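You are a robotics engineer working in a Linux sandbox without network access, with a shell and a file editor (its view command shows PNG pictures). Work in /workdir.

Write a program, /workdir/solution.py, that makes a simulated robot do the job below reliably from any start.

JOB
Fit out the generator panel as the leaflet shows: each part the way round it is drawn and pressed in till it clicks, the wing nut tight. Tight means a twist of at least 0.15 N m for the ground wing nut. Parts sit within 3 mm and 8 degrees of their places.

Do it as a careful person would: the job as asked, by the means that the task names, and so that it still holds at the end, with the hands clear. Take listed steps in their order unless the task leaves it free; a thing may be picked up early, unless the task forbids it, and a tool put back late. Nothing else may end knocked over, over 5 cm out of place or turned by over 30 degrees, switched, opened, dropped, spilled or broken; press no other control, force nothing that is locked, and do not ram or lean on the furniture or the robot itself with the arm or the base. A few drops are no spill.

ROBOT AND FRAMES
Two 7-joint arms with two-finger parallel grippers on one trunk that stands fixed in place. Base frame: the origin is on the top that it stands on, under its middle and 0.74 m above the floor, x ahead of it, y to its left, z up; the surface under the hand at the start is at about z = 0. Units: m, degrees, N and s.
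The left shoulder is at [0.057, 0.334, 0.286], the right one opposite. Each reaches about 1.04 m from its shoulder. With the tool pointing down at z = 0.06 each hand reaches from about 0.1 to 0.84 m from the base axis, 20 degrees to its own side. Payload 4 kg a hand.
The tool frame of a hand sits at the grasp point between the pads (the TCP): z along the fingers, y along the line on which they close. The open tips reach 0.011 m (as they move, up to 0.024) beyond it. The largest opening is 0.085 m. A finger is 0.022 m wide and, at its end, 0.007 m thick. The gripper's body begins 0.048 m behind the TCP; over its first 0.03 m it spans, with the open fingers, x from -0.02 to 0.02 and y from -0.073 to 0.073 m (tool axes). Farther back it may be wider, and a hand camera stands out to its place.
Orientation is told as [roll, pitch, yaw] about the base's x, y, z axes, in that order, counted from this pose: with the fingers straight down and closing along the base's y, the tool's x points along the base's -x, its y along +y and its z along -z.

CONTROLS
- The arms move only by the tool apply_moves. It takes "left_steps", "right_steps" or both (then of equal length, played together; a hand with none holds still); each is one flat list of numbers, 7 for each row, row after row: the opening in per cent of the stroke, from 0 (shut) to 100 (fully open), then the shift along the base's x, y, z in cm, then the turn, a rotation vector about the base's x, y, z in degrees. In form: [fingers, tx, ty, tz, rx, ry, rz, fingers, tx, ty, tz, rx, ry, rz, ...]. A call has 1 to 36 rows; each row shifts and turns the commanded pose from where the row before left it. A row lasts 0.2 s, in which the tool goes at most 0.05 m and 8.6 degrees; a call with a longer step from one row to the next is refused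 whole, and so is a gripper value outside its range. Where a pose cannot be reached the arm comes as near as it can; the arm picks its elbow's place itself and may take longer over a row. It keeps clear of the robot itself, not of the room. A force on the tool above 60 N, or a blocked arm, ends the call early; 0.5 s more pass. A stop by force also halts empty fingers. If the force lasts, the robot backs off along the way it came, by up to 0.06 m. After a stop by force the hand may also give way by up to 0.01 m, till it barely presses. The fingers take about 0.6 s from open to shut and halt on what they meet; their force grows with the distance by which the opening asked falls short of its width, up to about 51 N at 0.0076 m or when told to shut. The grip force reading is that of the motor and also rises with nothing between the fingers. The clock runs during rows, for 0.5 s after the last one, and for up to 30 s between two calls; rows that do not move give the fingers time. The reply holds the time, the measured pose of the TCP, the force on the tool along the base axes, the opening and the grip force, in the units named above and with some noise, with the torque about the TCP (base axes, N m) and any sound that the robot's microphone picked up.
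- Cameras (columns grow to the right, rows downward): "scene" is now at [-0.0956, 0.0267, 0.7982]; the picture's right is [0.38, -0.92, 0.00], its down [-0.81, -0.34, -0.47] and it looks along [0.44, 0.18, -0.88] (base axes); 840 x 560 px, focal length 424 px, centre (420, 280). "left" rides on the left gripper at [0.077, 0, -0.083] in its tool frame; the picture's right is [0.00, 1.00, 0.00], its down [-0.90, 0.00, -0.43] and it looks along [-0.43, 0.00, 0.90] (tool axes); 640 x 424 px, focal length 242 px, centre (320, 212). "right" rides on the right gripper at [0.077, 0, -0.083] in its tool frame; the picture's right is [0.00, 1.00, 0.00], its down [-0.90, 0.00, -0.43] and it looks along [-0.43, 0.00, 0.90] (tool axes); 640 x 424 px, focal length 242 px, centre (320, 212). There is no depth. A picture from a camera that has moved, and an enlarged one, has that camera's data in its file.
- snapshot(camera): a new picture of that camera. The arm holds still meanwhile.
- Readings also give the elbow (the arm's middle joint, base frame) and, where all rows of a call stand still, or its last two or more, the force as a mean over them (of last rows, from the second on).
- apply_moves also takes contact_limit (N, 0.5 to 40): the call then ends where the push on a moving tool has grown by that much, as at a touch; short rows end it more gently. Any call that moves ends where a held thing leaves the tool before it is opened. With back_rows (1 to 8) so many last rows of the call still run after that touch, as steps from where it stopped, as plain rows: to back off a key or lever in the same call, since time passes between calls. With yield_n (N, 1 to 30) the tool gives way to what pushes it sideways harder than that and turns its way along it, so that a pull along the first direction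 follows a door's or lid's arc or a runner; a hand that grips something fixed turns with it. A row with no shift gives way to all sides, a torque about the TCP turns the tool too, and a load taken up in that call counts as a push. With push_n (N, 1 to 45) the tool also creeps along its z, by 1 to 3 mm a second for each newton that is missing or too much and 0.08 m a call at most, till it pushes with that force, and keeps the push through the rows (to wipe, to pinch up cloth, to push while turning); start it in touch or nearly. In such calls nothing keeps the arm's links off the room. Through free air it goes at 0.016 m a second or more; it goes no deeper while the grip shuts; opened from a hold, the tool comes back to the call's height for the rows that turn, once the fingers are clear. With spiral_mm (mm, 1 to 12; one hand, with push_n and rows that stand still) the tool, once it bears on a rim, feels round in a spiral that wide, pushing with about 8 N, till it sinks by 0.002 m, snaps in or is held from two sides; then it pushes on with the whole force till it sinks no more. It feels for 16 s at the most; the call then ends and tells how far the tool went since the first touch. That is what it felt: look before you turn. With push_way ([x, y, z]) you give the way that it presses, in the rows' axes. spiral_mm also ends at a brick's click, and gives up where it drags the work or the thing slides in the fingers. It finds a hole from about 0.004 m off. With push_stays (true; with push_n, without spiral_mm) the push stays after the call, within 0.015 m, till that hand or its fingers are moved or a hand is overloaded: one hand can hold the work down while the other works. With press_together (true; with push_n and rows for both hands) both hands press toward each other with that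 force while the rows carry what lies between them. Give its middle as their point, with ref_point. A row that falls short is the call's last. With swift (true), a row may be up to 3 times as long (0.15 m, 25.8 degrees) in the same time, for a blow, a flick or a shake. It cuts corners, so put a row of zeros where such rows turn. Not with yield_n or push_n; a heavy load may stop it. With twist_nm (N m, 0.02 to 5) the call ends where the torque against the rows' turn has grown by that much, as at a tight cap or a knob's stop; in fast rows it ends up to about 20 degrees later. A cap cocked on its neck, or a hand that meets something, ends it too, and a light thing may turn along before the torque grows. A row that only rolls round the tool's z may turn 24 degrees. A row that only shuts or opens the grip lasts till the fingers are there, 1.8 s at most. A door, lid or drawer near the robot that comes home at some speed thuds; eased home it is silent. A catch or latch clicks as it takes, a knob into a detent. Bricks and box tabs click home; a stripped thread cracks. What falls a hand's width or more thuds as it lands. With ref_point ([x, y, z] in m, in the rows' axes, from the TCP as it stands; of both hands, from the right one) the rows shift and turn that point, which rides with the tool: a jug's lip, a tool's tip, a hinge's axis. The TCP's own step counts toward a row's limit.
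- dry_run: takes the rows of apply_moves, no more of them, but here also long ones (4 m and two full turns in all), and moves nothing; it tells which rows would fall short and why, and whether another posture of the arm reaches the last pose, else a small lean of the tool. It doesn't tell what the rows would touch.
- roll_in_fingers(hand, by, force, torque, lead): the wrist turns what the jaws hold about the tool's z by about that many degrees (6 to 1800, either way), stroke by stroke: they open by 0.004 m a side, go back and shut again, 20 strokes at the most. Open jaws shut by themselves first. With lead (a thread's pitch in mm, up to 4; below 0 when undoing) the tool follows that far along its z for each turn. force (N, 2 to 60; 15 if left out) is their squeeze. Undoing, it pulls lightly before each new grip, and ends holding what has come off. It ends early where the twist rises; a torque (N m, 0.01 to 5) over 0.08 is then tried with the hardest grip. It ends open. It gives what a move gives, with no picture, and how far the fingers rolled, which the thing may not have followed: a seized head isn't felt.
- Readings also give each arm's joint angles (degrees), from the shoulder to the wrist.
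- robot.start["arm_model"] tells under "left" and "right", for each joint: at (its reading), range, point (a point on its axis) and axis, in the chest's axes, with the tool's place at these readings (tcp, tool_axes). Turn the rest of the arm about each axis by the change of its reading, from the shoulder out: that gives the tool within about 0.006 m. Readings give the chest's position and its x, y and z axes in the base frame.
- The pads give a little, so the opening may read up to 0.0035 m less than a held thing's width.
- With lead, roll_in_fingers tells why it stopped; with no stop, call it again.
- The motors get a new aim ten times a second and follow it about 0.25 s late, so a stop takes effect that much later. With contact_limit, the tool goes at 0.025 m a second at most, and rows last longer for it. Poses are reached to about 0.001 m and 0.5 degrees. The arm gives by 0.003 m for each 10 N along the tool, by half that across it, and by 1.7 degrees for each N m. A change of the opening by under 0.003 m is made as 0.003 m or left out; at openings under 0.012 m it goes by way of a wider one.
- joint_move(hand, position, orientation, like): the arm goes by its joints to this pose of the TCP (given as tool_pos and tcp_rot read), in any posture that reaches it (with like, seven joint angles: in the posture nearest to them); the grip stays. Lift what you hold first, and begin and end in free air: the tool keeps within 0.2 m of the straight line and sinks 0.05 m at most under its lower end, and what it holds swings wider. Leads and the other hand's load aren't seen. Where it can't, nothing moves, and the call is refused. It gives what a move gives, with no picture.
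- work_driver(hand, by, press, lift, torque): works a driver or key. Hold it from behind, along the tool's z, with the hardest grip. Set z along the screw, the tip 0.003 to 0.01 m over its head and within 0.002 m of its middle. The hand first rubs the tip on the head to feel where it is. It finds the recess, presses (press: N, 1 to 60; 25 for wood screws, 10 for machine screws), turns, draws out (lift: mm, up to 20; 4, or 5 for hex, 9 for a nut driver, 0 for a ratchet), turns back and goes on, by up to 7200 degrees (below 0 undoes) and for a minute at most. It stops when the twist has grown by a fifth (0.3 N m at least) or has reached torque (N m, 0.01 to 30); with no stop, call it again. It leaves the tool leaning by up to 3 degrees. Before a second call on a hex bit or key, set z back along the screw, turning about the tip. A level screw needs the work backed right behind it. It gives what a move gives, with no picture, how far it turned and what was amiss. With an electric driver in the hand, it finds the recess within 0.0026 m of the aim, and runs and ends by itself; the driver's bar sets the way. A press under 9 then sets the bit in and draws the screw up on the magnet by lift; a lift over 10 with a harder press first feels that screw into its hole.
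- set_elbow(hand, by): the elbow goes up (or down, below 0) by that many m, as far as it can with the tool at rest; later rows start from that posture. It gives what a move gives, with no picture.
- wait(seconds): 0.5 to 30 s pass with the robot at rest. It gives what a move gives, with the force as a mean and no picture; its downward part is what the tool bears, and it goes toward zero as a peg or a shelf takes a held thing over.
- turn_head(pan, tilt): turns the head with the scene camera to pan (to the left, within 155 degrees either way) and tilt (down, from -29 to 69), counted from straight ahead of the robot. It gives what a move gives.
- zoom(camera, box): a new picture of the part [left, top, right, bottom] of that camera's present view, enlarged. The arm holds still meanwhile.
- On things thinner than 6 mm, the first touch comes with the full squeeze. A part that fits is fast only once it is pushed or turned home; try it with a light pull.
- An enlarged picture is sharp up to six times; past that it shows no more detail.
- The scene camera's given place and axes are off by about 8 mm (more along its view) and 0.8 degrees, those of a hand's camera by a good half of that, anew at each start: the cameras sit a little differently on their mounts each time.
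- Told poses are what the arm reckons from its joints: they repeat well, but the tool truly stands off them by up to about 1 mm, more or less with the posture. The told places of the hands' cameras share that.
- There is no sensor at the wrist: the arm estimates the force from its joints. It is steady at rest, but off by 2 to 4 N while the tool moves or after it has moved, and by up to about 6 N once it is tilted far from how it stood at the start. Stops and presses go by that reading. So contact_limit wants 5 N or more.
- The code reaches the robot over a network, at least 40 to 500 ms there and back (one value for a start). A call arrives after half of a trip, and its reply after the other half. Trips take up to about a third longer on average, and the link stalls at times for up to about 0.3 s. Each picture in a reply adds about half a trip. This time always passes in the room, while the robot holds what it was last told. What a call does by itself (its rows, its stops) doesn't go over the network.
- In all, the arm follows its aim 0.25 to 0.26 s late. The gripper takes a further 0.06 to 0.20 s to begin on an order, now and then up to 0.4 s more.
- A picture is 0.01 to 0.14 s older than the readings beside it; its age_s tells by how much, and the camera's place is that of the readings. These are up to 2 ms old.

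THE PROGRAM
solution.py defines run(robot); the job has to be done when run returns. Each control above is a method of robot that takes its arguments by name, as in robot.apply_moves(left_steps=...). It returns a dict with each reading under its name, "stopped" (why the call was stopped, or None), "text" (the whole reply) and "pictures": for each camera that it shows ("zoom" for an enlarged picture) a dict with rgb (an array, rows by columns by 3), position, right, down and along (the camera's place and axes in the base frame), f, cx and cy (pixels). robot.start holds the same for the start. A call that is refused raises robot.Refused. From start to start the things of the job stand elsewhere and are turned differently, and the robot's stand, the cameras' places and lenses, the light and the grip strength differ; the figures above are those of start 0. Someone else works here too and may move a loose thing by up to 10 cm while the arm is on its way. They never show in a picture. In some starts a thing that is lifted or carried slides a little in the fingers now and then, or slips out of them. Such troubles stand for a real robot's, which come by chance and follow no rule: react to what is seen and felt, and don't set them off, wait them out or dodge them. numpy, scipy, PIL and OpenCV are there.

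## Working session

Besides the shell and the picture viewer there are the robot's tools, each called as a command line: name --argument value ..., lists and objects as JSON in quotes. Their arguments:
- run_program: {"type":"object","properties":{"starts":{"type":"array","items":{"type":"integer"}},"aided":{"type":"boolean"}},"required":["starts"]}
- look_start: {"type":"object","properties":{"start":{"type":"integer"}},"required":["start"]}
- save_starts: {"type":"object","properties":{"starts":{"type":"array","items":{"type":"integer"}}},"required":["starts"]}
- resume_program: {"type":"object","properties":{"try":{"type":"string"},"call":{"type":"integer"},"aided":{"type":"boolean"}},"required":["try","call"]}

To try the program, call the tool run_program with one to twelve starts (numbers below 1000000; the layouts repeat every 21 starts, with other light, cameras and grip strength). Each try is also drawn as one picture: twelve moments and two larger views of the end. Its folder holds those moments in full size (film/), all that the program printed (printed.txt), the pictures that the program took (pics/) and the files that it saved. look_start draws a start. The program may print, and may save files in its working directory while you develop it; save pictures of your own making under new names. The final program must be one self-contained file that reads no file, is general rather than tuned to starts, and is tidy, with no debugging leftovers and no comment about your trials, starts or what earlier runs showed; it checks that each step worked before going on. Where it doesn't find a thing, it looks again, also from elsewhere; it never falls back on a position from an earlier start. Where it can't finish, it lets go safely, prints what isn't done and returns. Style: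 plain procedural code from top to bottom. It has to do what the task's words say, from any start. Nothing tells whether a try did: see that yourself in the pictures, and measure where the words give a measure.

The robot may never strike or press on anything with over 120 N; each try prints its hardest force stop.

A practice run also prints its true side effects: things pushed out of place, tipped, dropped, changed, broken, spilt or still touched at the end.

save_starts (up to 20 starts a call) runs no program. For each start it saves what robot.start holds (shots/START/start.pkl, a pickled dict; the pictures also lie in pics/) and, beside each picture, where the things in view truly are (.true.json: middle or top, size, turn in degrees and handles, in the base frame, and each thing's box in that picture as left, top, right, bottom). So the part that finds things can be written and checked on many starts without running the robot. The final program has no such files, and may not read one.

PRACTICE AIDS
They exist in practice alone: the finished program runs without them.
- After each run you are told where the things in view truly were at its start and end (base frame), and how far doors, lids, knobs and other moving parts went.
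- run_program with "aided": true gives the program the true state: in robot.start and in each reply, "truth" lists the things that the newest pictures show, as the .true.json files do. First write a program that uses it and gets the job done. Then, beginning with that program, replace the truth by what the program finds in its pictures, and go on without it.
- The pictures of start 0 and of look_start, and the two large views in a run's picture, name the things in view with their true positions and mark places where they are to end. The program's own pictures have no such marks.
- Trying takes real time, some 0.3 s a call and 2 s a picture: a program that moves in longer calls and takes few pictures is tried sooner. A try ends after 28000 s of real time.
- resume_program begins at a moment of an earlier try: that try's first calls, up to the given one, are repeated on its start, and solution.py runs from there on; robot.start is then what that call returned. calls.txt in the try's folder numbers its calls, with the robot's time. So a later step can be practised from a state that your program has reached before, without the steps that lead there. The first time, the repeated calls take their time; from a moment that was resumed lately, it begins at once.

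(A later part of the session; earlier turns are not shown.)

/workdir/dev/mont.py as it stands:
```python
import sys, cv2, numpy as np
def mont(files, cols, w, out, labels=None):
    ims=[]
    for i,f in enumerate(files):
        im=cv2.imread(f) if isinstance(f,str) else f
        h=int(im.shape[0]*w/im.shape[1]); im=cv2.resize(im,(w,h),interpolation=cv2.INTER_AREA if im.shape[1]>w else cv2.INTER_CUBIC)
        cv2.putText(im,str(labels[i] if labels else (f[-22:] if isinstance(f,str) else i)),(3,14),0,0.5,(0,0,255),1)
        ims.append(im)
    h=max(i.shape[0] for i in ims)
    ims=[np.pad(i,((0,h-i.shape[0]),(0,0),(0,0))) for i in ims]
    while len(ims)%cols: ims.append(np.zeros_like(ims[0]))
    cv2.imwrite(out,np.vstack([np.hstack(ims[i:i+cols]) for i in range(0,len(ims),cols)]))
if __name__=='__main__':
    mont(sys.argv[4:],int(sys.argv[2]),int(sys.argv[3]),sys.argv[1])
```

```bash
cd /workdir; ls; ls dev dev/src
```

```text
dev
pics
runs
shots
solution.py
start0
tmp
dev:
ba_panel.py
cal0.py
common.py
exp1.py
exp2.py
exp3.py
exp4.py
exp5.py
exp_head.py
kin_test.py
lib0.py
mont.py
src
vm.py

dev/src:
a_geometry.py
c_fit.py
```

```bash
cd /workdir; cat dev/src/a_geometry.py; cat dev/src/c_fit.py; cat dev/common.py
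```

```text
"""Fit out the generator panel as its leaflet shows.

The panel, the leaflet and the parts are found by laying models of their shapes over the pictures.
Each part is picked up, stood upright on the table first where need be, measured in the fingers,
set into its place and pressed until it clicks; the wing nut is run down and tightened.

Poses are 4 x 4 matrices in the base frame, in metres.  The models are written in millimetres.
"""
import itertools

import cv2
import numpy as np
from scipy.optimize import least_squares
from scipy.spatial import ConvexHull
from scipy.spatial.transform import Rotation

# ---------------------------------------------------------------- geometry

MM = 0.001
X, Y, Z = np.eye(3)
inverse = np.linalg.inv


def length(v):
    return np.linalg.norm(v, axis=-1)


def unit(v):
    v = np.asarray(v, float)
    return v / np.maximum(length(v), 1e-12)[..., None]


def frame(rotation=np.eye(3), position=(0, 0, 0)):
    pose = np.eye(4)
    pose[:3, :3], pose[:3, 3] = rotation, position
    return pose


def shift(*position):
    return frame(position=position)


def turn(axis, degrees):
    return frame(Rotation.from_rotvec(unit(axis) * np.radians(degrees)).as_matrix())


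def carry(pose, points):
    """The points of a thing, as they lie when it has this pose."""
    return np.asarray(points) @ pose[:3, :3].T + pose[:3, 3]


def nudged(pose, step):
    """The pose after a shift (step[:3]) and a turn (step[3:], radians) along its own axes."""
    return pose @ frame(Rotation.from_rotvec(step[3:]).as_matrix(), step[:3])


def rotation_between(first, second):
    """The rotation vector, in degrees about the base's axes, that takes one pose to the other."""
    return Rotation.from_matrix(second[:3, :3] @ first[:3, :3].T).as_rotvec(degrees=True)


def lean_of(axis):
    """Degrees between an axis and straight up."""
    return np.degrees(np.arccos(np.clip(axis[..., 2], -1, 1)))


# ---------------------------------------------------------------- shapes

def oblong(width, depth, x=0, y=0):
    return np.array([[1, 1], [-1, 1], [-1, -1], [1, -1]]) * [width / 2, depth / 2] + [x, y]


def circle(diameter, x=0, y=0, corners=32):
    angles = np.arange(corners) * 2 * np.pi / corners
    return np.c_[np.cos(angles), np.sin(angles)] * diameter / 2 + [x, y]


def layer(outline, z):
    return np.c_[outline, np.broadcast_to(z, len(outline))]


def solid(colour, *layers):
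    """A convex piece: its corners, its face planes, and its edges with the normals beside them."""
    corners = np.vstack(layers) * MM
    hull = ConvexHull(corners)
    edges = []
    for face, plane, beside in zip(hull.simplices, hull.equations, hull.neighbors):
        for k, other in enumerate(hull.equations[beside]):
            if plane[:3] @ other[:3] < 0.99999 and tuple(plane) < tuple(other):
                edges.append([*corners[np.delete(face, k)], plane[:3], other[:3]])
    return dict(colour=colour, corners=corners, edges=edges, planes=np.unique(hull.equations.round(6), axis=0))


def block(colour, width, depth, low, high, bevel):
    return solid(colour, *[layer(oblong(width - 2 * bevel, depth - 2 * bevel), z) for z in (low, high)],
                 *[layer(outline, z) for z in (low + bevel, high - bevel)
                   for outline in (oblong(width, depth - 2 * bevel), oblong(width - 2 * bevel, depth))])


def drum(colour, diameter, low, high, bevel, x=0, y=0):
    return solid(colour, *[layer(circle(diameter - 2 * bevel, x, y), z) for z in (low, high)],
                 *[layer(circle(diameter, x, y), z) for z in (low + bevel, high - bevel)])


def mark(colour, outline, z):
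    """Something flat that is printed on a top face, or the mouth of a bore."""
    corners = layer(outline, z) * MM
    return dict(colour=colour, corners=corners, planes=None,
                edges=[[a, b, Z, -Z] for a, b in zip(corners, np.roll(corners, 1, axis=0))])


def model(pieces, spacing=1.2 * MM):
    """Gather pieces, and set points along all their edges for the pictures to be searched at."""
    rows = []
    for index, piece in enumerate(pieces):
        for a, b, first, second in piece["edges"]:
            count = max(1, int(length(b - a) / spacing))
            rows += [[*(a + (b - a) * (k + 0.5) / count), *unit(b - a), *first, *second, length(b - a) / count, index]
                     for k in range(count)]
    rows = np.array(rows)
    corners = np.vstack([piece["corners"] for piece in pieces])
    return dict(pieces=pieces, points=rows[:, 0:3], along=rows[:, 3:6], first=rows[:, 6:9], second=rows[:, 9:12],
                span=rows[:, 12], owner=rows[:, 13].astype(int), corners=corners,
                middle=(corners.min(0) + corners.max(0)) / 2, half=np.ptp(corners, axis=0) / 2)


# ---------------------------------------------------------------- laying a model over a picture

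def project(view, points):
    local = (np.asarray(points) - view["pose"][:3, 3]) @ view["pose"][:3, :3]
    return local[..., :2] / np.maximum(local[..., 2:], 1e-3) * view["f"] + view["centre"]


def point_under(view, pixel, height):
    """Where the ray through a pixel comes down to this height."""
    ray = view["pose"][:3, :3] @ [*((np.asarray(pixel) - view["centre"]) / view["f"]), 1]
    return view["pose"][:3, 3] + ray * (height - view["pose"][2, 3]) / min(ray[2], -1e-3)


def pixel_size(view, point):
    return max(view["pose"][:3, 2] @ (point - view["pose"][:3, 3]), 0.02) / view["f"]


def sample(image, pixels):
    """The image's values at an array (rows x columns x 2) of places."""
    return cv2.remap(image, (pixels - 0.5).astype(np.float32), None, cv2.INTER_LINEAR, borderMode=cv2.BORDER_REPLICATE)


def hidden_by(planes, eye, points):
    """Which points a convex piece hides from the eye."""
    outside = points @ planes[:, :3].T + planes[:, 3] + 0.05 * MM
    rate = unit(eye - points) @ planes[:, :3].T
    crossing = -outside / np.where(np.abs(rate) < 1e-9, 1e-9, rate)
    enter = np.where(rate <= -1e-9, crossing, 0).max(1)
    leave = np.where(rate > -1e-9, crossing, np.inf).min(1)
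    return leave > np.maximum(enter, 0)


def outline_points(shape, pose, view, screens=()):
    """Indices of the model's edge points that show as an outline or a marking in this view."""
    eye = carry(inverse(pose), view["pose"][:3, 3])
    sight = eye - shape["points"]
    chosen = np.flatnonzero(((sight * shape["first"]).sum(1) > 0) != ((sight * shape["second"]).sum(1) > 0))
    for index, piece in enumerate(shape["pieces"]):
        if piece["planes"] is not None:
            chosen = chosen[(shape["owner"][chosen] == index) | ~hidden_by(piece["planes"], eye, shape["points"][chosen])]
    for piece, its_pose in screens:
        to_piece = inverse(its_pose) @ pose
        chosen = chosen[~hidden_by(piece["planes"], carry(to_piece, eye), carry(to_piece, shape["points"][chosen]))]
    pixels = project(view, carry(pose, shape["points"][chosen]))
    return chosen[((pixels > 4) & (pixels < np.array(view["image"].shape[1::-1]) - 4)).all(1)]


def find_edges(shape, pose, view, chosen, reach):
    """Search across each outline point for the picture's edge, up to reach pixels away.

    Returns where it was found, the direction of the search and how clear it is (0 to 1)."""
    points = carry(pose, shape["points"][chosen])
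    pixels = project(view, points)
    along = unit(project(view, points + 0.1 * MM * shape["along"][chosen] @ pose[:3, :3].T) - pixels)
    across = along[:, ::-1] * [1, -1]
    steps = np.arange(-int(reach) - 3, int(reach) + 4)
    line = pixels[:, None] + steps[:, None] * across[:, None]
    profile = sum(sample(view["image"], line + side * along[:, None]) for side in (-2, -1, 0, 1, 2)) / 5
    slope = length(profile[:, 2:] - profile[:, :-2])
    before, peak, after = slope[:, :-2], slope[:, 1:-1], slope[:, 2:]
    contrast = peak / np.sqrt(profile[:, 2:-2].mean(2) + 20)
    clear = np.where((peak >= before) & (peak > after), contrast ** 2 / (contrast ** 2 + 2), 0)
    best = (clear * contrast ** 0.3 * np.exp(-0.5 * (steps[2:-2] / (reach + 1)) ** 2)).argmax(1)
    rows = np.arange(len(best))
    bend = np.minimum((before - 2 * peak + after)[rows, best], -1e-3)
    offset = steps[2:-2][best] + np.clip(0.5 * (before - after)[rows, best] / bend, -0.5, 0.5)
    return pixels + offset[:, None] * across, across, clear[rows, best]


def fit(shape, pose, view, freedom, reach, axes=np.eye(3), screens=()):
    """Move a model until its outline lies on the picture's edges.

    freedom tells how far off the pose may be along and about the given axes (m, radians), reach how
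    far off the outline may be (m).  Returns the pose and the share of the outline that was met."""
    pivot = frame(axes, carry(pose, shape["middle"]))
    relative = inverse(pivot) @ pose
    reach = reach / pixel_size(view, pivot[:3, 3])
    step = np.zeros(6)
    for reach in [*np.geomspace(max(reach, 2), 2, 7), 2]:
        chosen = outline_points(shape, pose, view, screens)
        if len(chosen) < 8:
            return pose, 0.0
        found, across, clear = find_edges(shape, pose, view, chosen, reach)
        points = carry(relative, shape["points"][chosen])

        def misses(trial):
            return ((project(view, carry(nudged(pivot, trial), points)) - found) * across).sum(1)
        miss = misses(step)
        slopes = np.transpose([misses(step + 1e-6 * one) - miss for one in np.eye(6)]) * 1e6
        change = np.zeros(6)
        for width in np.geomspace(reach, reach / 4, 6):
            weights = clear / (1 + ((miss + slopes @ change) / width) ** 2) ** 2 / reach ** 2
            change = np.linalg.solve(slopes.T @ (slopes * weights[:, None]) + np.diag(1 / np.square(freedom)),
                                     -slopes.T @ (weights * miss) - step / np.square(freedom))
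        step += change
        pose = nudged(pivot, step) @ relative
    return pose, outline_met(shape, pose, view, screens)[0]


def outline_met(shape, pose, view, screens=()):
    """The share of the model's outline that lies on edges of the picture, and that outline's length."""
    chosen = outline_points(shape, pose, view, screens)
    if len(chosen) < 8:
        return 0.0, 0.0
    slack = max(1.0, 0.2 * MM / pixel_size(view, carry(pose, shape["middle"])))
    found, _, clear = find_edges(shape, pose, view, chosen, 2 * slack)
    miss = length(found - project(view, carry(pose, shape["points"][chosen])))
    return np.average(clear * np.exp(-0.5 * (miss / slack) ** 2), weights=shape["span"][chosen]), shape["span"][chosen].sum()

import sys,glob,pickle,os,json
import numpy as np, cv2
np.set_printoptions(precision=4,suppress=True,linewidth=170)
def load(g,upto='z'):
    for f in sorted(glob.glob('/workdir/dev/src/*.py')):
        if os.path.basename(f)[0]<=upto: exec(compile(open(f).read(),f,'exec'),g)
def oldview(g,c,cal=np.eye(4)):
    from scipy.spatial.transform import Rotation
    R=Rotation.from_matrix(np.c_[c['right'],c['down'],c['along']]).as_matrix()
    T=g['frame'](R,c['position'])
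    return dict(told=T,pose=T@cal,f=c['f'],centre=np.array([c['cx'],c['cy']]),rgb=c['rgb'],image=cv2.GaussianBlur(c['rgb'].astype(np.float32),(0,0),0.7),hand=c.get('hand'),tag=c.get('tag'),S=c.get('S'))
def overlay(g,view,items,k=1,screens=()):
    im=np.ascontiguousarray(view['rgb'][:,:,::-1])
    if k!=1: im=cv2.resize(im,None,fx=k,fy=k,interpolation=cv2.INTER_CUBIC)
    for shape,pose in items:
        ch=g['outline_points'](shape,pose,view,screens)
        for u in g['project'](view,g['carry'](pose,shape['points'][ch])):
            cv2.circle(im,tuple(int(a*k*16-8) for a in u),18,(255,0,255),-1,cv2.LINE_AA,4)
    return im
sys.path.insert(0,'/workdir/dev')
from mont import mont
```

```bash
cd /workdir; cat dev/lib0.py; cat dev/exp_head.py; cat dev/cal0.py
```

```text
import numpy as np, cv2, pickle, time
from scipy.spatial.transform import Rotation as Rot
np.set_printoptions(precision=4,suppress=True,linewidth=160)
DOWN=np.diag([-1.,1,-1])
SH={'left':np.array([0.06,0.33,0.2858]),'right':np.array([0.06,-0.33,0.2858])}
SG={'left':np.array([-1,1,1,1,1,1,1.]),'right':np.array([1,1,-1,1,-1,1,-1.])}
LO=np.array([-175,-126,-175,2,-175,-117,-175.]);HI=np.array([175,126,175,145,175,117,175.])
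L1,L2,L3=0.4208,0.3144,0.3095
RZ0=np.diag([-1.,-1,1])
def unit(v):
    v=np.asarray(v,float); return v/np.maximum(np.linalg.norm(v,axis=-1,keepdims=True),1e-12)
def rot(axis,deg): return Rot.from_rotvec(unit(axis)*np.radians(deg)).as_matrix()
def zyz(M):
    b=np.arccos(np.clip(M[...,2,2],-1,1)); a=np.arctan2(M[...,1,2],M[...,0,2]); c=np.arctan2(M[...,2,1],-M[...,2,0])
    return np.stack([np.stack([a,b,c],-1),np.stack([a+np.pi,-b,c+np.pi],-1)])
def ik(hand,p,R):
    W=p-L3*R[:,2]; d=W-SH[hand]; D=np.linalg.norm(d)
    if not 0.25<D<0.73: return np.zeros((0,7)),np.zeros((0,3))
    n=d/D; a=(L1**2-L2**2+D*D)/(2*D); r=np.sqrt(L1**2-a*a)
    e1=unit(np.array([0,0,1.])-n*n[2]); e2=np.cross(n,e1)
    ps=np.radians(np.arange(-87.5,88,5))[:,None]
    E=SH[hand]+a*n+r*(np.cos(ps)*e1+np.sin(ps)*e2)
    u=unit(E-SH[hand]); f=unit(W-E); y=unit(np.cross(u,f))
    R3=np.stack([np.cross(y,u),y,u],-1); R4=np.stack([np.cross(y,f),y,f],-1)
    q4=np.arccos((u*f).sum(-1))[:,None]
    A=zyz(R3); B=zyz(R4.transpose(0,2,1)@R@RZ0)
    Q=np.concatenate([np.c_[A[i],q4,B[j]] for i in (0,1) for j in (0,1)])
    Q=(np.degrees(Q)*SG[hand]+180)%360-180
    E=np.tile(E,(4,1))
    ok=((Q>LO+3)&(Q<HI-3)).all(1)
    return Q[ok],E[ok]
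S={}
def upd(r):
    for k,v in r.items():
        if k not in('pictures',): S[k]=v
    return r
def pose(h):
    return np.array(S[h+'_tool_pos']),Rot.from_euler('xyz',S[h+'_tcp_rot'],degrees=True).as_matrix()@DOWN
def rpy(R): return [float(x) for x in Rot.from_matrix(R@DOWN).as_euler('xyz',degrees=True)]
def cost(h,Q,E):
    q0=np.array(S[h+'_joint angles'])
    m=np.minimum(Q-LO,HI-Q)
    return (np.abs(Q-q0)*[1,1,1,1,.5,.5,.3]).sum(1)/100+(np.maximum(0,25-m)**2).sum(1)/100+(0.72-E[:,2])*6
def best(h,poses):
    b=(1e9,None,None,None)
    for p,R,c0 in poses:
        Q,E=ik(h,p,R)
        if len(Q):
            c=cost(h,Q,E)+c0;i=c.argmin()
            if c[i]<b[0]: b=(c[i],p,R,Q[i])
    return b
def jmove(robot,h,p,R,q=None):
    if q is None: q=best(h,[(np.array(p,float),R,0)])[3]
    t=S['clock']
    try: r=upd(robot.joint_move(hand=h,position=[float(x) for x in p],orientation=rpy(R),like=[float(x) for x in q]))
    except robot.Refused as e:
        print('REFUSED',h,p,q,S[h+'_joint angles'],e); return False
    print('jm',h,'dt %.1f'%(S['clock']-t),'err',(pose(h)[0]-p)*1000,'dq',np.round(np.array(S[h+'_joint angles'])-q),r['stopped'])
    return True
GRIP={'left':100,'right':100}
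def line(robot,h,p=None,R=None,grip=None,step=0.03,ang=6,hold=0,**kw):
    p0,R0=pose(h)
    d=np.zeros(3) if p is None else np.array(p)-p0
    w=np.zeros(3) if R is None else Rot.from_matrix(R@R0.T).as_rotvec(degrees=True)
    if grip is not None: GRIP[h]=grip
    n=int(max(1,np.ceil(np.linalg.norm(d)/step),np.ceil(np.linalg.norm(w)/ang)))
    rows=[[GRIP[h],*(d*100/n),*(w/n)]]*n+[[GRIP[h],0,0,0,0,0,0]]*hold
    while rows:
        r=upd(robot.apply_moves(**{h+'_steps':[float(x) for row in rows[:36] for x in row]},**kw)); rows=rows[36:]
        if r['stopped']: break
    return r
def rel(robot,h,rows,**kw):
    return upd(robot.apply_moves(**{h+'_steps':[float(x) for row in rows for x in row]},**kw))
CP=np.array([0.077,0,-0.083]); CR=np.array([[0,1,0],[-0.9026,0,-0.4305],[-0.4305,0,0.9026]]).T
def px(c,X):
    d=np.array(X)-c['position']; z=d@c['along']
    return np.stack([c['cx']+c['f']*(d@c['right'])/z,c['cy']+c['f']*(d@c['down'])/z],-1)
def camof(h):
    p,R=pose(h);C=R@CR
    return dict(position=p+R@CP,right=C[:,0],down=C[:,1],along=C[:,2],f=241.8,cx=320,cy=212)
N=[0]
def keep(c,tag,h=None):
    N[0]+=1
    d=dict(c);d['tag']=tag;d['S']={k:v for k,v in S.items() if k!='arm_model'};d['hand']=h
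    pickle.dump(d,open(f'v{N[0]:03d}_{tag}.pkl','wb'))
    return d
def snap(robot,h,tag): return keep(robot.snapshot(camera=h)['pictures'][h],tag,h)
def zoomat(robot,h,X,rad,tag):
    c=camof(h);u=px(c,X);z=(np.array(X)-c['position'])@c['along']
    hh=max(35.3,241.8*rad/z);ww=hh*640/424
    u=np.clip(u,[ww,hh],[640-ww,424-hh])
    r=robot.zoom(camera=h,box=[int(round(x)) for x in (u[0]-ww,u[1]-hh,u[0]+ww,u[1]+hh)])
    return keep(r['pictures']['zoom'],tag,h)
def toolR(yaw,lean=0,laz=0):
    """tool pointing down, yawed, then leaned so that the fingers point towards azimuth laz"""
    a=np.radians(laz)
    return rot([np.sin(a),-np.cos(a),0],lean)@rot([0,0,1],yaw)@DOWN
PO=np.array([0.2944,0.2491,0]);PR=rot([0,0,1],-90.1)
def pan(x,y,z): return PO+PR@np.array([x,y,z])
def tip(g): return float(np.interp(g,[0,.0206,.0427,.064,.085],[.024,.0243,.0222,.0183,.0111]))
def show(h,r,tag=''):
    ex={k:v for k,v in r.items() if not k.startswith(('left_','right_','chest','head','text','truth','pictures','clock','stopped','left joints','right joints'))}
    p,R=pose(h)
    print(tag,'t',S['clock'],'p',(PR.T@(p-PO))*1000,S[h+'_tcp_rot'],'F',S[h+'_contact_force'],'T',S[h+'_wrist_torque'],'gap',S[h+'_finger_gap'],S[h+'_finger_force'],r['stopped'],ex)
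from common import *
load(globals(),'c')
H=[(148,-36,25.8),(89,-36,16.8,28.8),(27,-36,44.8),(-35,-36,16.8,28.8),(-90,-36,34.8,34.8),(-155,-36,34.8,34.8),(89,36,16.8),(42,36,16.8),(-20,36,44.8,22.8),(-95,36,42.8,42.8),(-160,36,22.8,28.8)]
def cut(o,sign):
    c=layer(o,42)*MM
    return dict(colour='',corners=c,planes=None,edges=[[a,b,Z,sign*unit(np.cross(b-a,Z))] for a,b in zip(c,np.roll(c,1,axis=0))])
def mk(H,out): return model([cut(circle(h[2],h[0],h[1]) if len(h)==3 else oblong(h[2],h[3],h[0],h[1]),1) for h in H]+[cut(oblong(*out),-1)],3*MM)
P=mk(H,(380,160))
V=[pickle.load(open(f,'rb')) for f in sorted(glob.glob('runs/008_start0/v0*panel*.pkl'))]
# told mount
for c in V[::3]:
    S=c['S'];h=c['hand'];T=frame(Rotation.from_euler('xyz',S[h+'_tcp_rot'],degrees=True).as_matrix()@np.diag([-1,1,-1]),S[h+'_tool_pos'])
    M=inverse(T)@oldview(globals(),c)['told'];print(h,M[:3,3],M[:3,2],M[:3,0])
cal={'left':np.array([-7.8,-5.6,-2.4,0,-8.3,10.2])/1000,'right':np.array([-.5,-5.7,5.6,-7.6,-2,6.6])/1000}
PP=shift(.2944,.2491,0)@turn(Z,-90.1)
obs=[]
for c in V:
    v=oldview(globals(),c,nudged(np.eye(4),cal[c['hand']]))
    T,sc=fit(P,PP,v,[.002]*3+[.005]*3,0.004)
    ch=outline_points(P,T,v);q,n,w=find_edges(P,T,v,ch,2)
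    m=((project(v,carry(T,P['points'][ch]))-q)*n).sum(1);ok=(abs(m)<1.5)&(w>.5)
    obs.append((v,ch[ok],q[ok],n[ok]));print(c['tag'],round(sc,2),len(ch),np.median(abs(m)).round(2),(T[:3,3]-PP[:3,3])*1000)
nH=len(H)+1
N=np.where((P['first']@Z>0.9)[:,None],P['second'],P['first'])
def res(x):
    pts=P['points']+np.c_[x[15:15+3*nH].reshape(nH,3)[P['owner'],:2],np.zeros(len(N))]-N*x[15:15+3*nH].reshape(nH,3)[P['owner'],2:]/2
    T=shift(x[0],x[1],0)@turn(Z,np.degrees(x[2]));r=[]
    for i,(v,ch,q,n) in enumerate(obs):
        d=x[3:9] if v['hand']=='left' else x[9:15];o=x[15+3*nH+3*i:][:3]
        vv=dict(v,pose=shift(*o)@nudged(v['told'],d))
        m=((project(vv,carry(T,pts[ch]))-q)*n).sum(1);r+= [m/np.sqrt(1+(m/.5)**2/2),o/.0003]
    return np.concatenate(r+[x[15:15+3*nH]/.0002])
x0=np.r_[.2944,.2491,np.radians(-90.1),cal['left'],cal['right'],np.zeros(3*nH+3*len(V))]
s=least_squares(res,x0,x_scale=.001);x=s.x
print(np.median(abs(s.fun)),x[:2],np.degrees(x[2]),'\n',x[3:9]*1000,x[9:15]*1000)
for h,d in zip(H+['out'],x[15:15+3*nH].reshape(nH,3)*1000): print(h,d.round(2))
print((x[15+3*nH:].reshape(-1,3)*1000).round(1).T)
pickle.dump(dict(left=x[3:9],right=x[9:15],panel=x[:3]),open('tmp/cal0.pkl','wb'))
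```

```bash
cd /workdir; ls runs runs/007_start0 runs/009_start0 runs/010_start0 runs/011_start0 shots/0 shots/0/pics | head -220; cat dev/vm.py dev/mont.py; cat shots/0/pics/000_scene.true.json | head -c 2500
```

```text
runs:
002_start1
004_start8
005_start8
006_start8
007_start0
008_start0
009_start0
010_start0
011_start0

runs/007_start0:
calls.txt
film
film.png
pics
printed.txt
solution.py
v001_mast.pkl
v002_base.pkl
v003_panel.pkl
v004_reset_breaker_0.pkl
v005_reset_breaker_1.pkl
v006_reset_breaker_2.pkl
v007_reset_breaker_3.pkl
v008_reset_breaker_4.pkl
v009_round_outlet_0.pkl
v010_round_outlet_1.pkl
v011_round_outlet_2.pkl
v012_round_outlet_3.pkl
v013_accessory_port_0.pkl
v014_accessory_port_2.pkl
v015_accessory_port_3.pkl
v016_accessory_port_4.pkl
v017_dust_cap_0.pkl
v018_dust_cap_1.pkl
v019_dust_cap_3.pkl
v020_dust_cap_4.pkl
v021_ground_wing_nut_0.pkl
v022_ground_wing_nut_1.pkl
v023_ground_wing_nut_2.pkl
v024_ground_wing_nut_3.pkl
v025_square_outlet_0.pkl
v026_square_outlet_2.pkl
v027_square_outlet_3.pkl
v028_square_outlet_4.pkl
v029_engine_switch_0.pkl
v030_engine_switch_1.pkl
v031_engine_switch_2.pkl
v032_engine_switch_3.pkl
v033_engine_switch_4.pkl
v034_volt_meter_0.pkl
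v035_volt_meter_1.pkl
v036_volt_meter_2.pkl
v037_volt_meter_3.pkl
v038_volt_meter_4.pkl
v039_hour_meter_0.pkl
v040_hour_meter_1.pkl
v041_hour_meter_2.pkl
v042_hour_meter_3.pkl
v043_hour_meter_4.pkl
v044_green_pilot_light_0.pkl
v045_green_pilot_light_1.pkl
v046_green_pilot_light_2.pkl
v047_green_pilot_light_3.pkl
v048_green_pilot_light_4.pkl

runs/009_start0:
calls.txt
film
film.png
pics
printed.txt
solution.py
v001_collar.pkl
v002_collar.pkl
v003_collar.pkl
v004_nut.pkl
v005_nut.pkl
v006_nut.pkl

runs/010_start0:
calls.txt
film
film.png
pics
printed.txt
solution.py
v001_nut.pkl
v002_nut.pkl
v003_nut.pkl
v004_nut.pkl
v005_nut.pkl
v006_nut.pkl
v007_nut.pkl

runs/011_start0:
calls.txt
film
film.png
pics
printed.txt
solution.py
v001_nut.pkl
v002_nut.pkl
v003_sq.pkl
v004_sq.pkl
v005_sq.pkl
v006_green.pkl
v007_green.pkl
v008_green.pkl
v009_hour.pkl
v010_hour.pkl
v011_hour.pkl

shots/0:
pics
start.pkl

shots/0/pics:
000_left.json
000_left.png
000_left.true.json
000_right.json
000_right.png
000_right.true.json
000_scene.json
000_scene.png
000_scene.true.json
import sys,pickle,glob,cv2,os
sys.path.insert(0,'/workdir/dev')
from mont import mont
out,cols,w=sys.argv[1],int(sys.argv[2]),int(sys.argv[3])
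fs=sys.argv[4:]
mont([pickle.load(open(f,'rb'))['rgb'][:,:,::-1].copy() for f in fs],cols,w,out,[os.path.basename(f)[:-4] for f in fs])
import sys, cv2, numpy as np
def mont(files, cols, w, out, labels=None):
    ims=[]
    for i,f in enumerate(files):
        im=cv2.imread(f) if isinstance(f,str) else f
        h=int(im.shape[0]*w/im.shape[1]); im=cv2.resize(im,(w,h),interpolation=cv2.INTER_AREA if im.shape[1]>w else cv2.INTER_CUBIC)
        cv2.putText(im,str(labels[i] if labels else (f[-22:] if isinstance(f,str) else i)),(3,14),0,0.5,(0,0,255),1)
        ims.append(im)
    h=max(i.shape[0] for i in ims)
    ims=[np.pad(i,((0,h-i.shape[0]),(0,0),(0,0))) for i in ims]
    while len(ims)%cols: ims.append(np.zeros_like(ims[0]))
    cv2.imwrite(out,np.vstack([np.hstack(ims[i:i+cols]) for i in range(0,len(ims),cols)]))
if __name__=='__main__':
    mont(sys.argv[4:],int(sys.argv[2]),int(sys.argv[3]),sys.argv[1])
{"time_s": 0.0, "things": [{"name": "ground collar", "centre": [0.396, 0.312, 0.005], "size": [0.018, 0.017, 0.009], "yaw": 140.0, "tilt": 0, "foot_top_z": [0.0, 0.009]}, {"name": "square outlet", "centre": [0.451, 0.397, 0.017], "size": [0.04, 0.04, 0.033], "yaw": 151.0, "tilt": 0, "foot_top_z": [0.0, 0.033], "box": [350, 181, 374, 206]}, {"name": "square outlet", "centre": [0.22, 0.541, 0.017], "size": [0.04, 0.04, 0.033], "yaw": -132.0, "tilt": 0, "foot_top_z": [0.0, 0.033], "box": [240, 239, 264, 259]}, {"name": "reset breaker", "centre": [0.32, -0.023, 0.011], "size": [0.022, 0.034, 0.035], "yaw": -141.0, "tilt": 79, "foot_top_z": [-0.003, 0.025], "box": [512, 298, 533, 318]}, {"name": "reset breaker", "centre": [0.099, 0.079, 0.011], "size": [0.022, 0.034, 0.035], "yaw": -85.0, "tilt": 79, "foot_top_z": [-0.003, 0.025], "box": [425, 378, 446, 401]}, {"name": "round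 outlet", "centre": [0.484, -0.103, 0.019], "size": [0.05, 0.05, 0.037], "yaw": -1.0, "tilt": 0, "foot_top_z": [0.0, 0.037], "box": [569, 239, 597, 267]}, {"name": "accessory port", "centre": [0.367, -0.235, 0.017], "size": [0.031, 0.031, 0.033], "yaw": 137.0, "tilt": 0, "foot_top_z": [0.0, 0.033], "box": [626, 314, 648, 333]}, {"name": "engine switch", "centre": [0.476, 0.718, 0.014], "size": [0.028, 0.034, 0.035], "yaw": -45.0, "tilt": 79, "foot_top_z": [-0.003, 0.031], "box": [242, 140, 260, 158]}, {"name": "volt meter", "centre": [0.216, 0.73, 0.018], "size": [0.048, 0.048, 0.035], "yaw": 48.0, "tilt": 0, "foot_top_z": [0.0, 0.035]}, {"name": "hour meter", "centre": [0.323, 0.628, 0.016], "size": [0.05, 0.028, 0.031], "yaw": -46.0, "tilt": 0, "foot_top_z": [0.0, 0.031], "box": [232, 194, 259, 215]}, {"name": "green pilot light", "centre": [0.368, 0.572, 0.013], "size": [0.022, 0.022, 0.025], "yaw": -13.0, "tilt": 0, "foot_top_z": [0.0, 0.025], "box": [273, 192, 284, 205]}, {"name": "orange pilot light", "centre": [0.08, 0.408, 0.013], "size": [0.022, 0.022, 0.025], "yaw": -46.0, "tilt": 0, "foot_top_z": [0.0, 0.025]}, {"name": "dust cap", "centre": [0.165, -0.091, 0.009], "size": [0.027, 0.027, 0.018], "yaw": 171.0, "tilt": 0, "foot_top_z": [0.0, 0.018], "box": [527, 384, 544, 400]}, {"name": "ground wing nut", "centre": [0.426, 0.119, 0.009], "size": [0.034, 0.017, 0.017], "yaw": 21.0, "tilt": 0, "foot_top_z": [0.0, 0.017], "box": [469, 236, 477, 250]}, {"name": "generator panel leaflet", "centre": [0.632, 0.175, 0.133], "size": [0.42, 0.193, 0.265], "yaw": -88.0, "tilt": 0, "foot_top_
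```

View /workdir/start0/pics/000_scene.png

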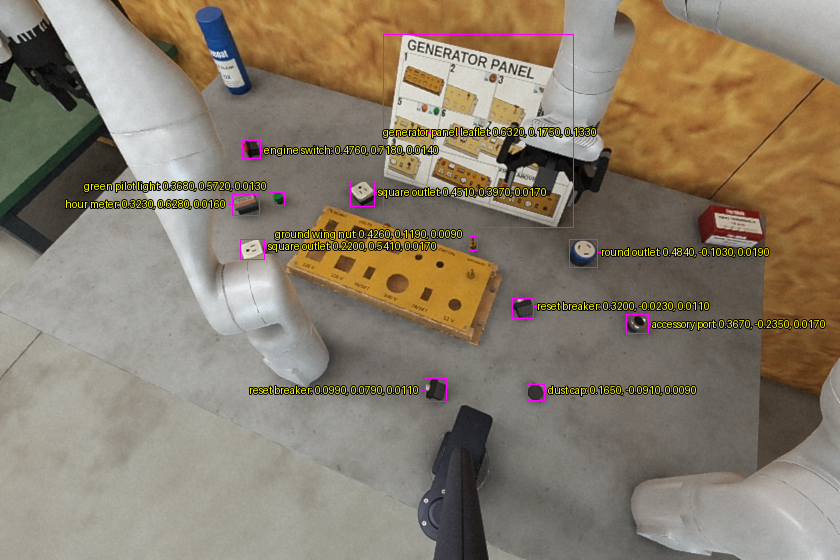

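```bash
cd /workdir; python3 dev/vm.py tmp/a.png 4 480 runs/007_start0/v00[4-9]*.pkl runs/007_start0/v01[0-9]*.pkl; python3 dev/vm.py tmp/b.png 4 480 runs/007_start0/v02[1-9]*.pkl runs/007_start0/v03[0-3]*.pkl runs/009_start0/v00[1-3]*.pkl;  python3 dev/vm.py tmp/c.png 4 480 runs/007_start0/v03[4-9]*.pkl runs/007_start0/v04*.pkl
```

```text
(no output)
```

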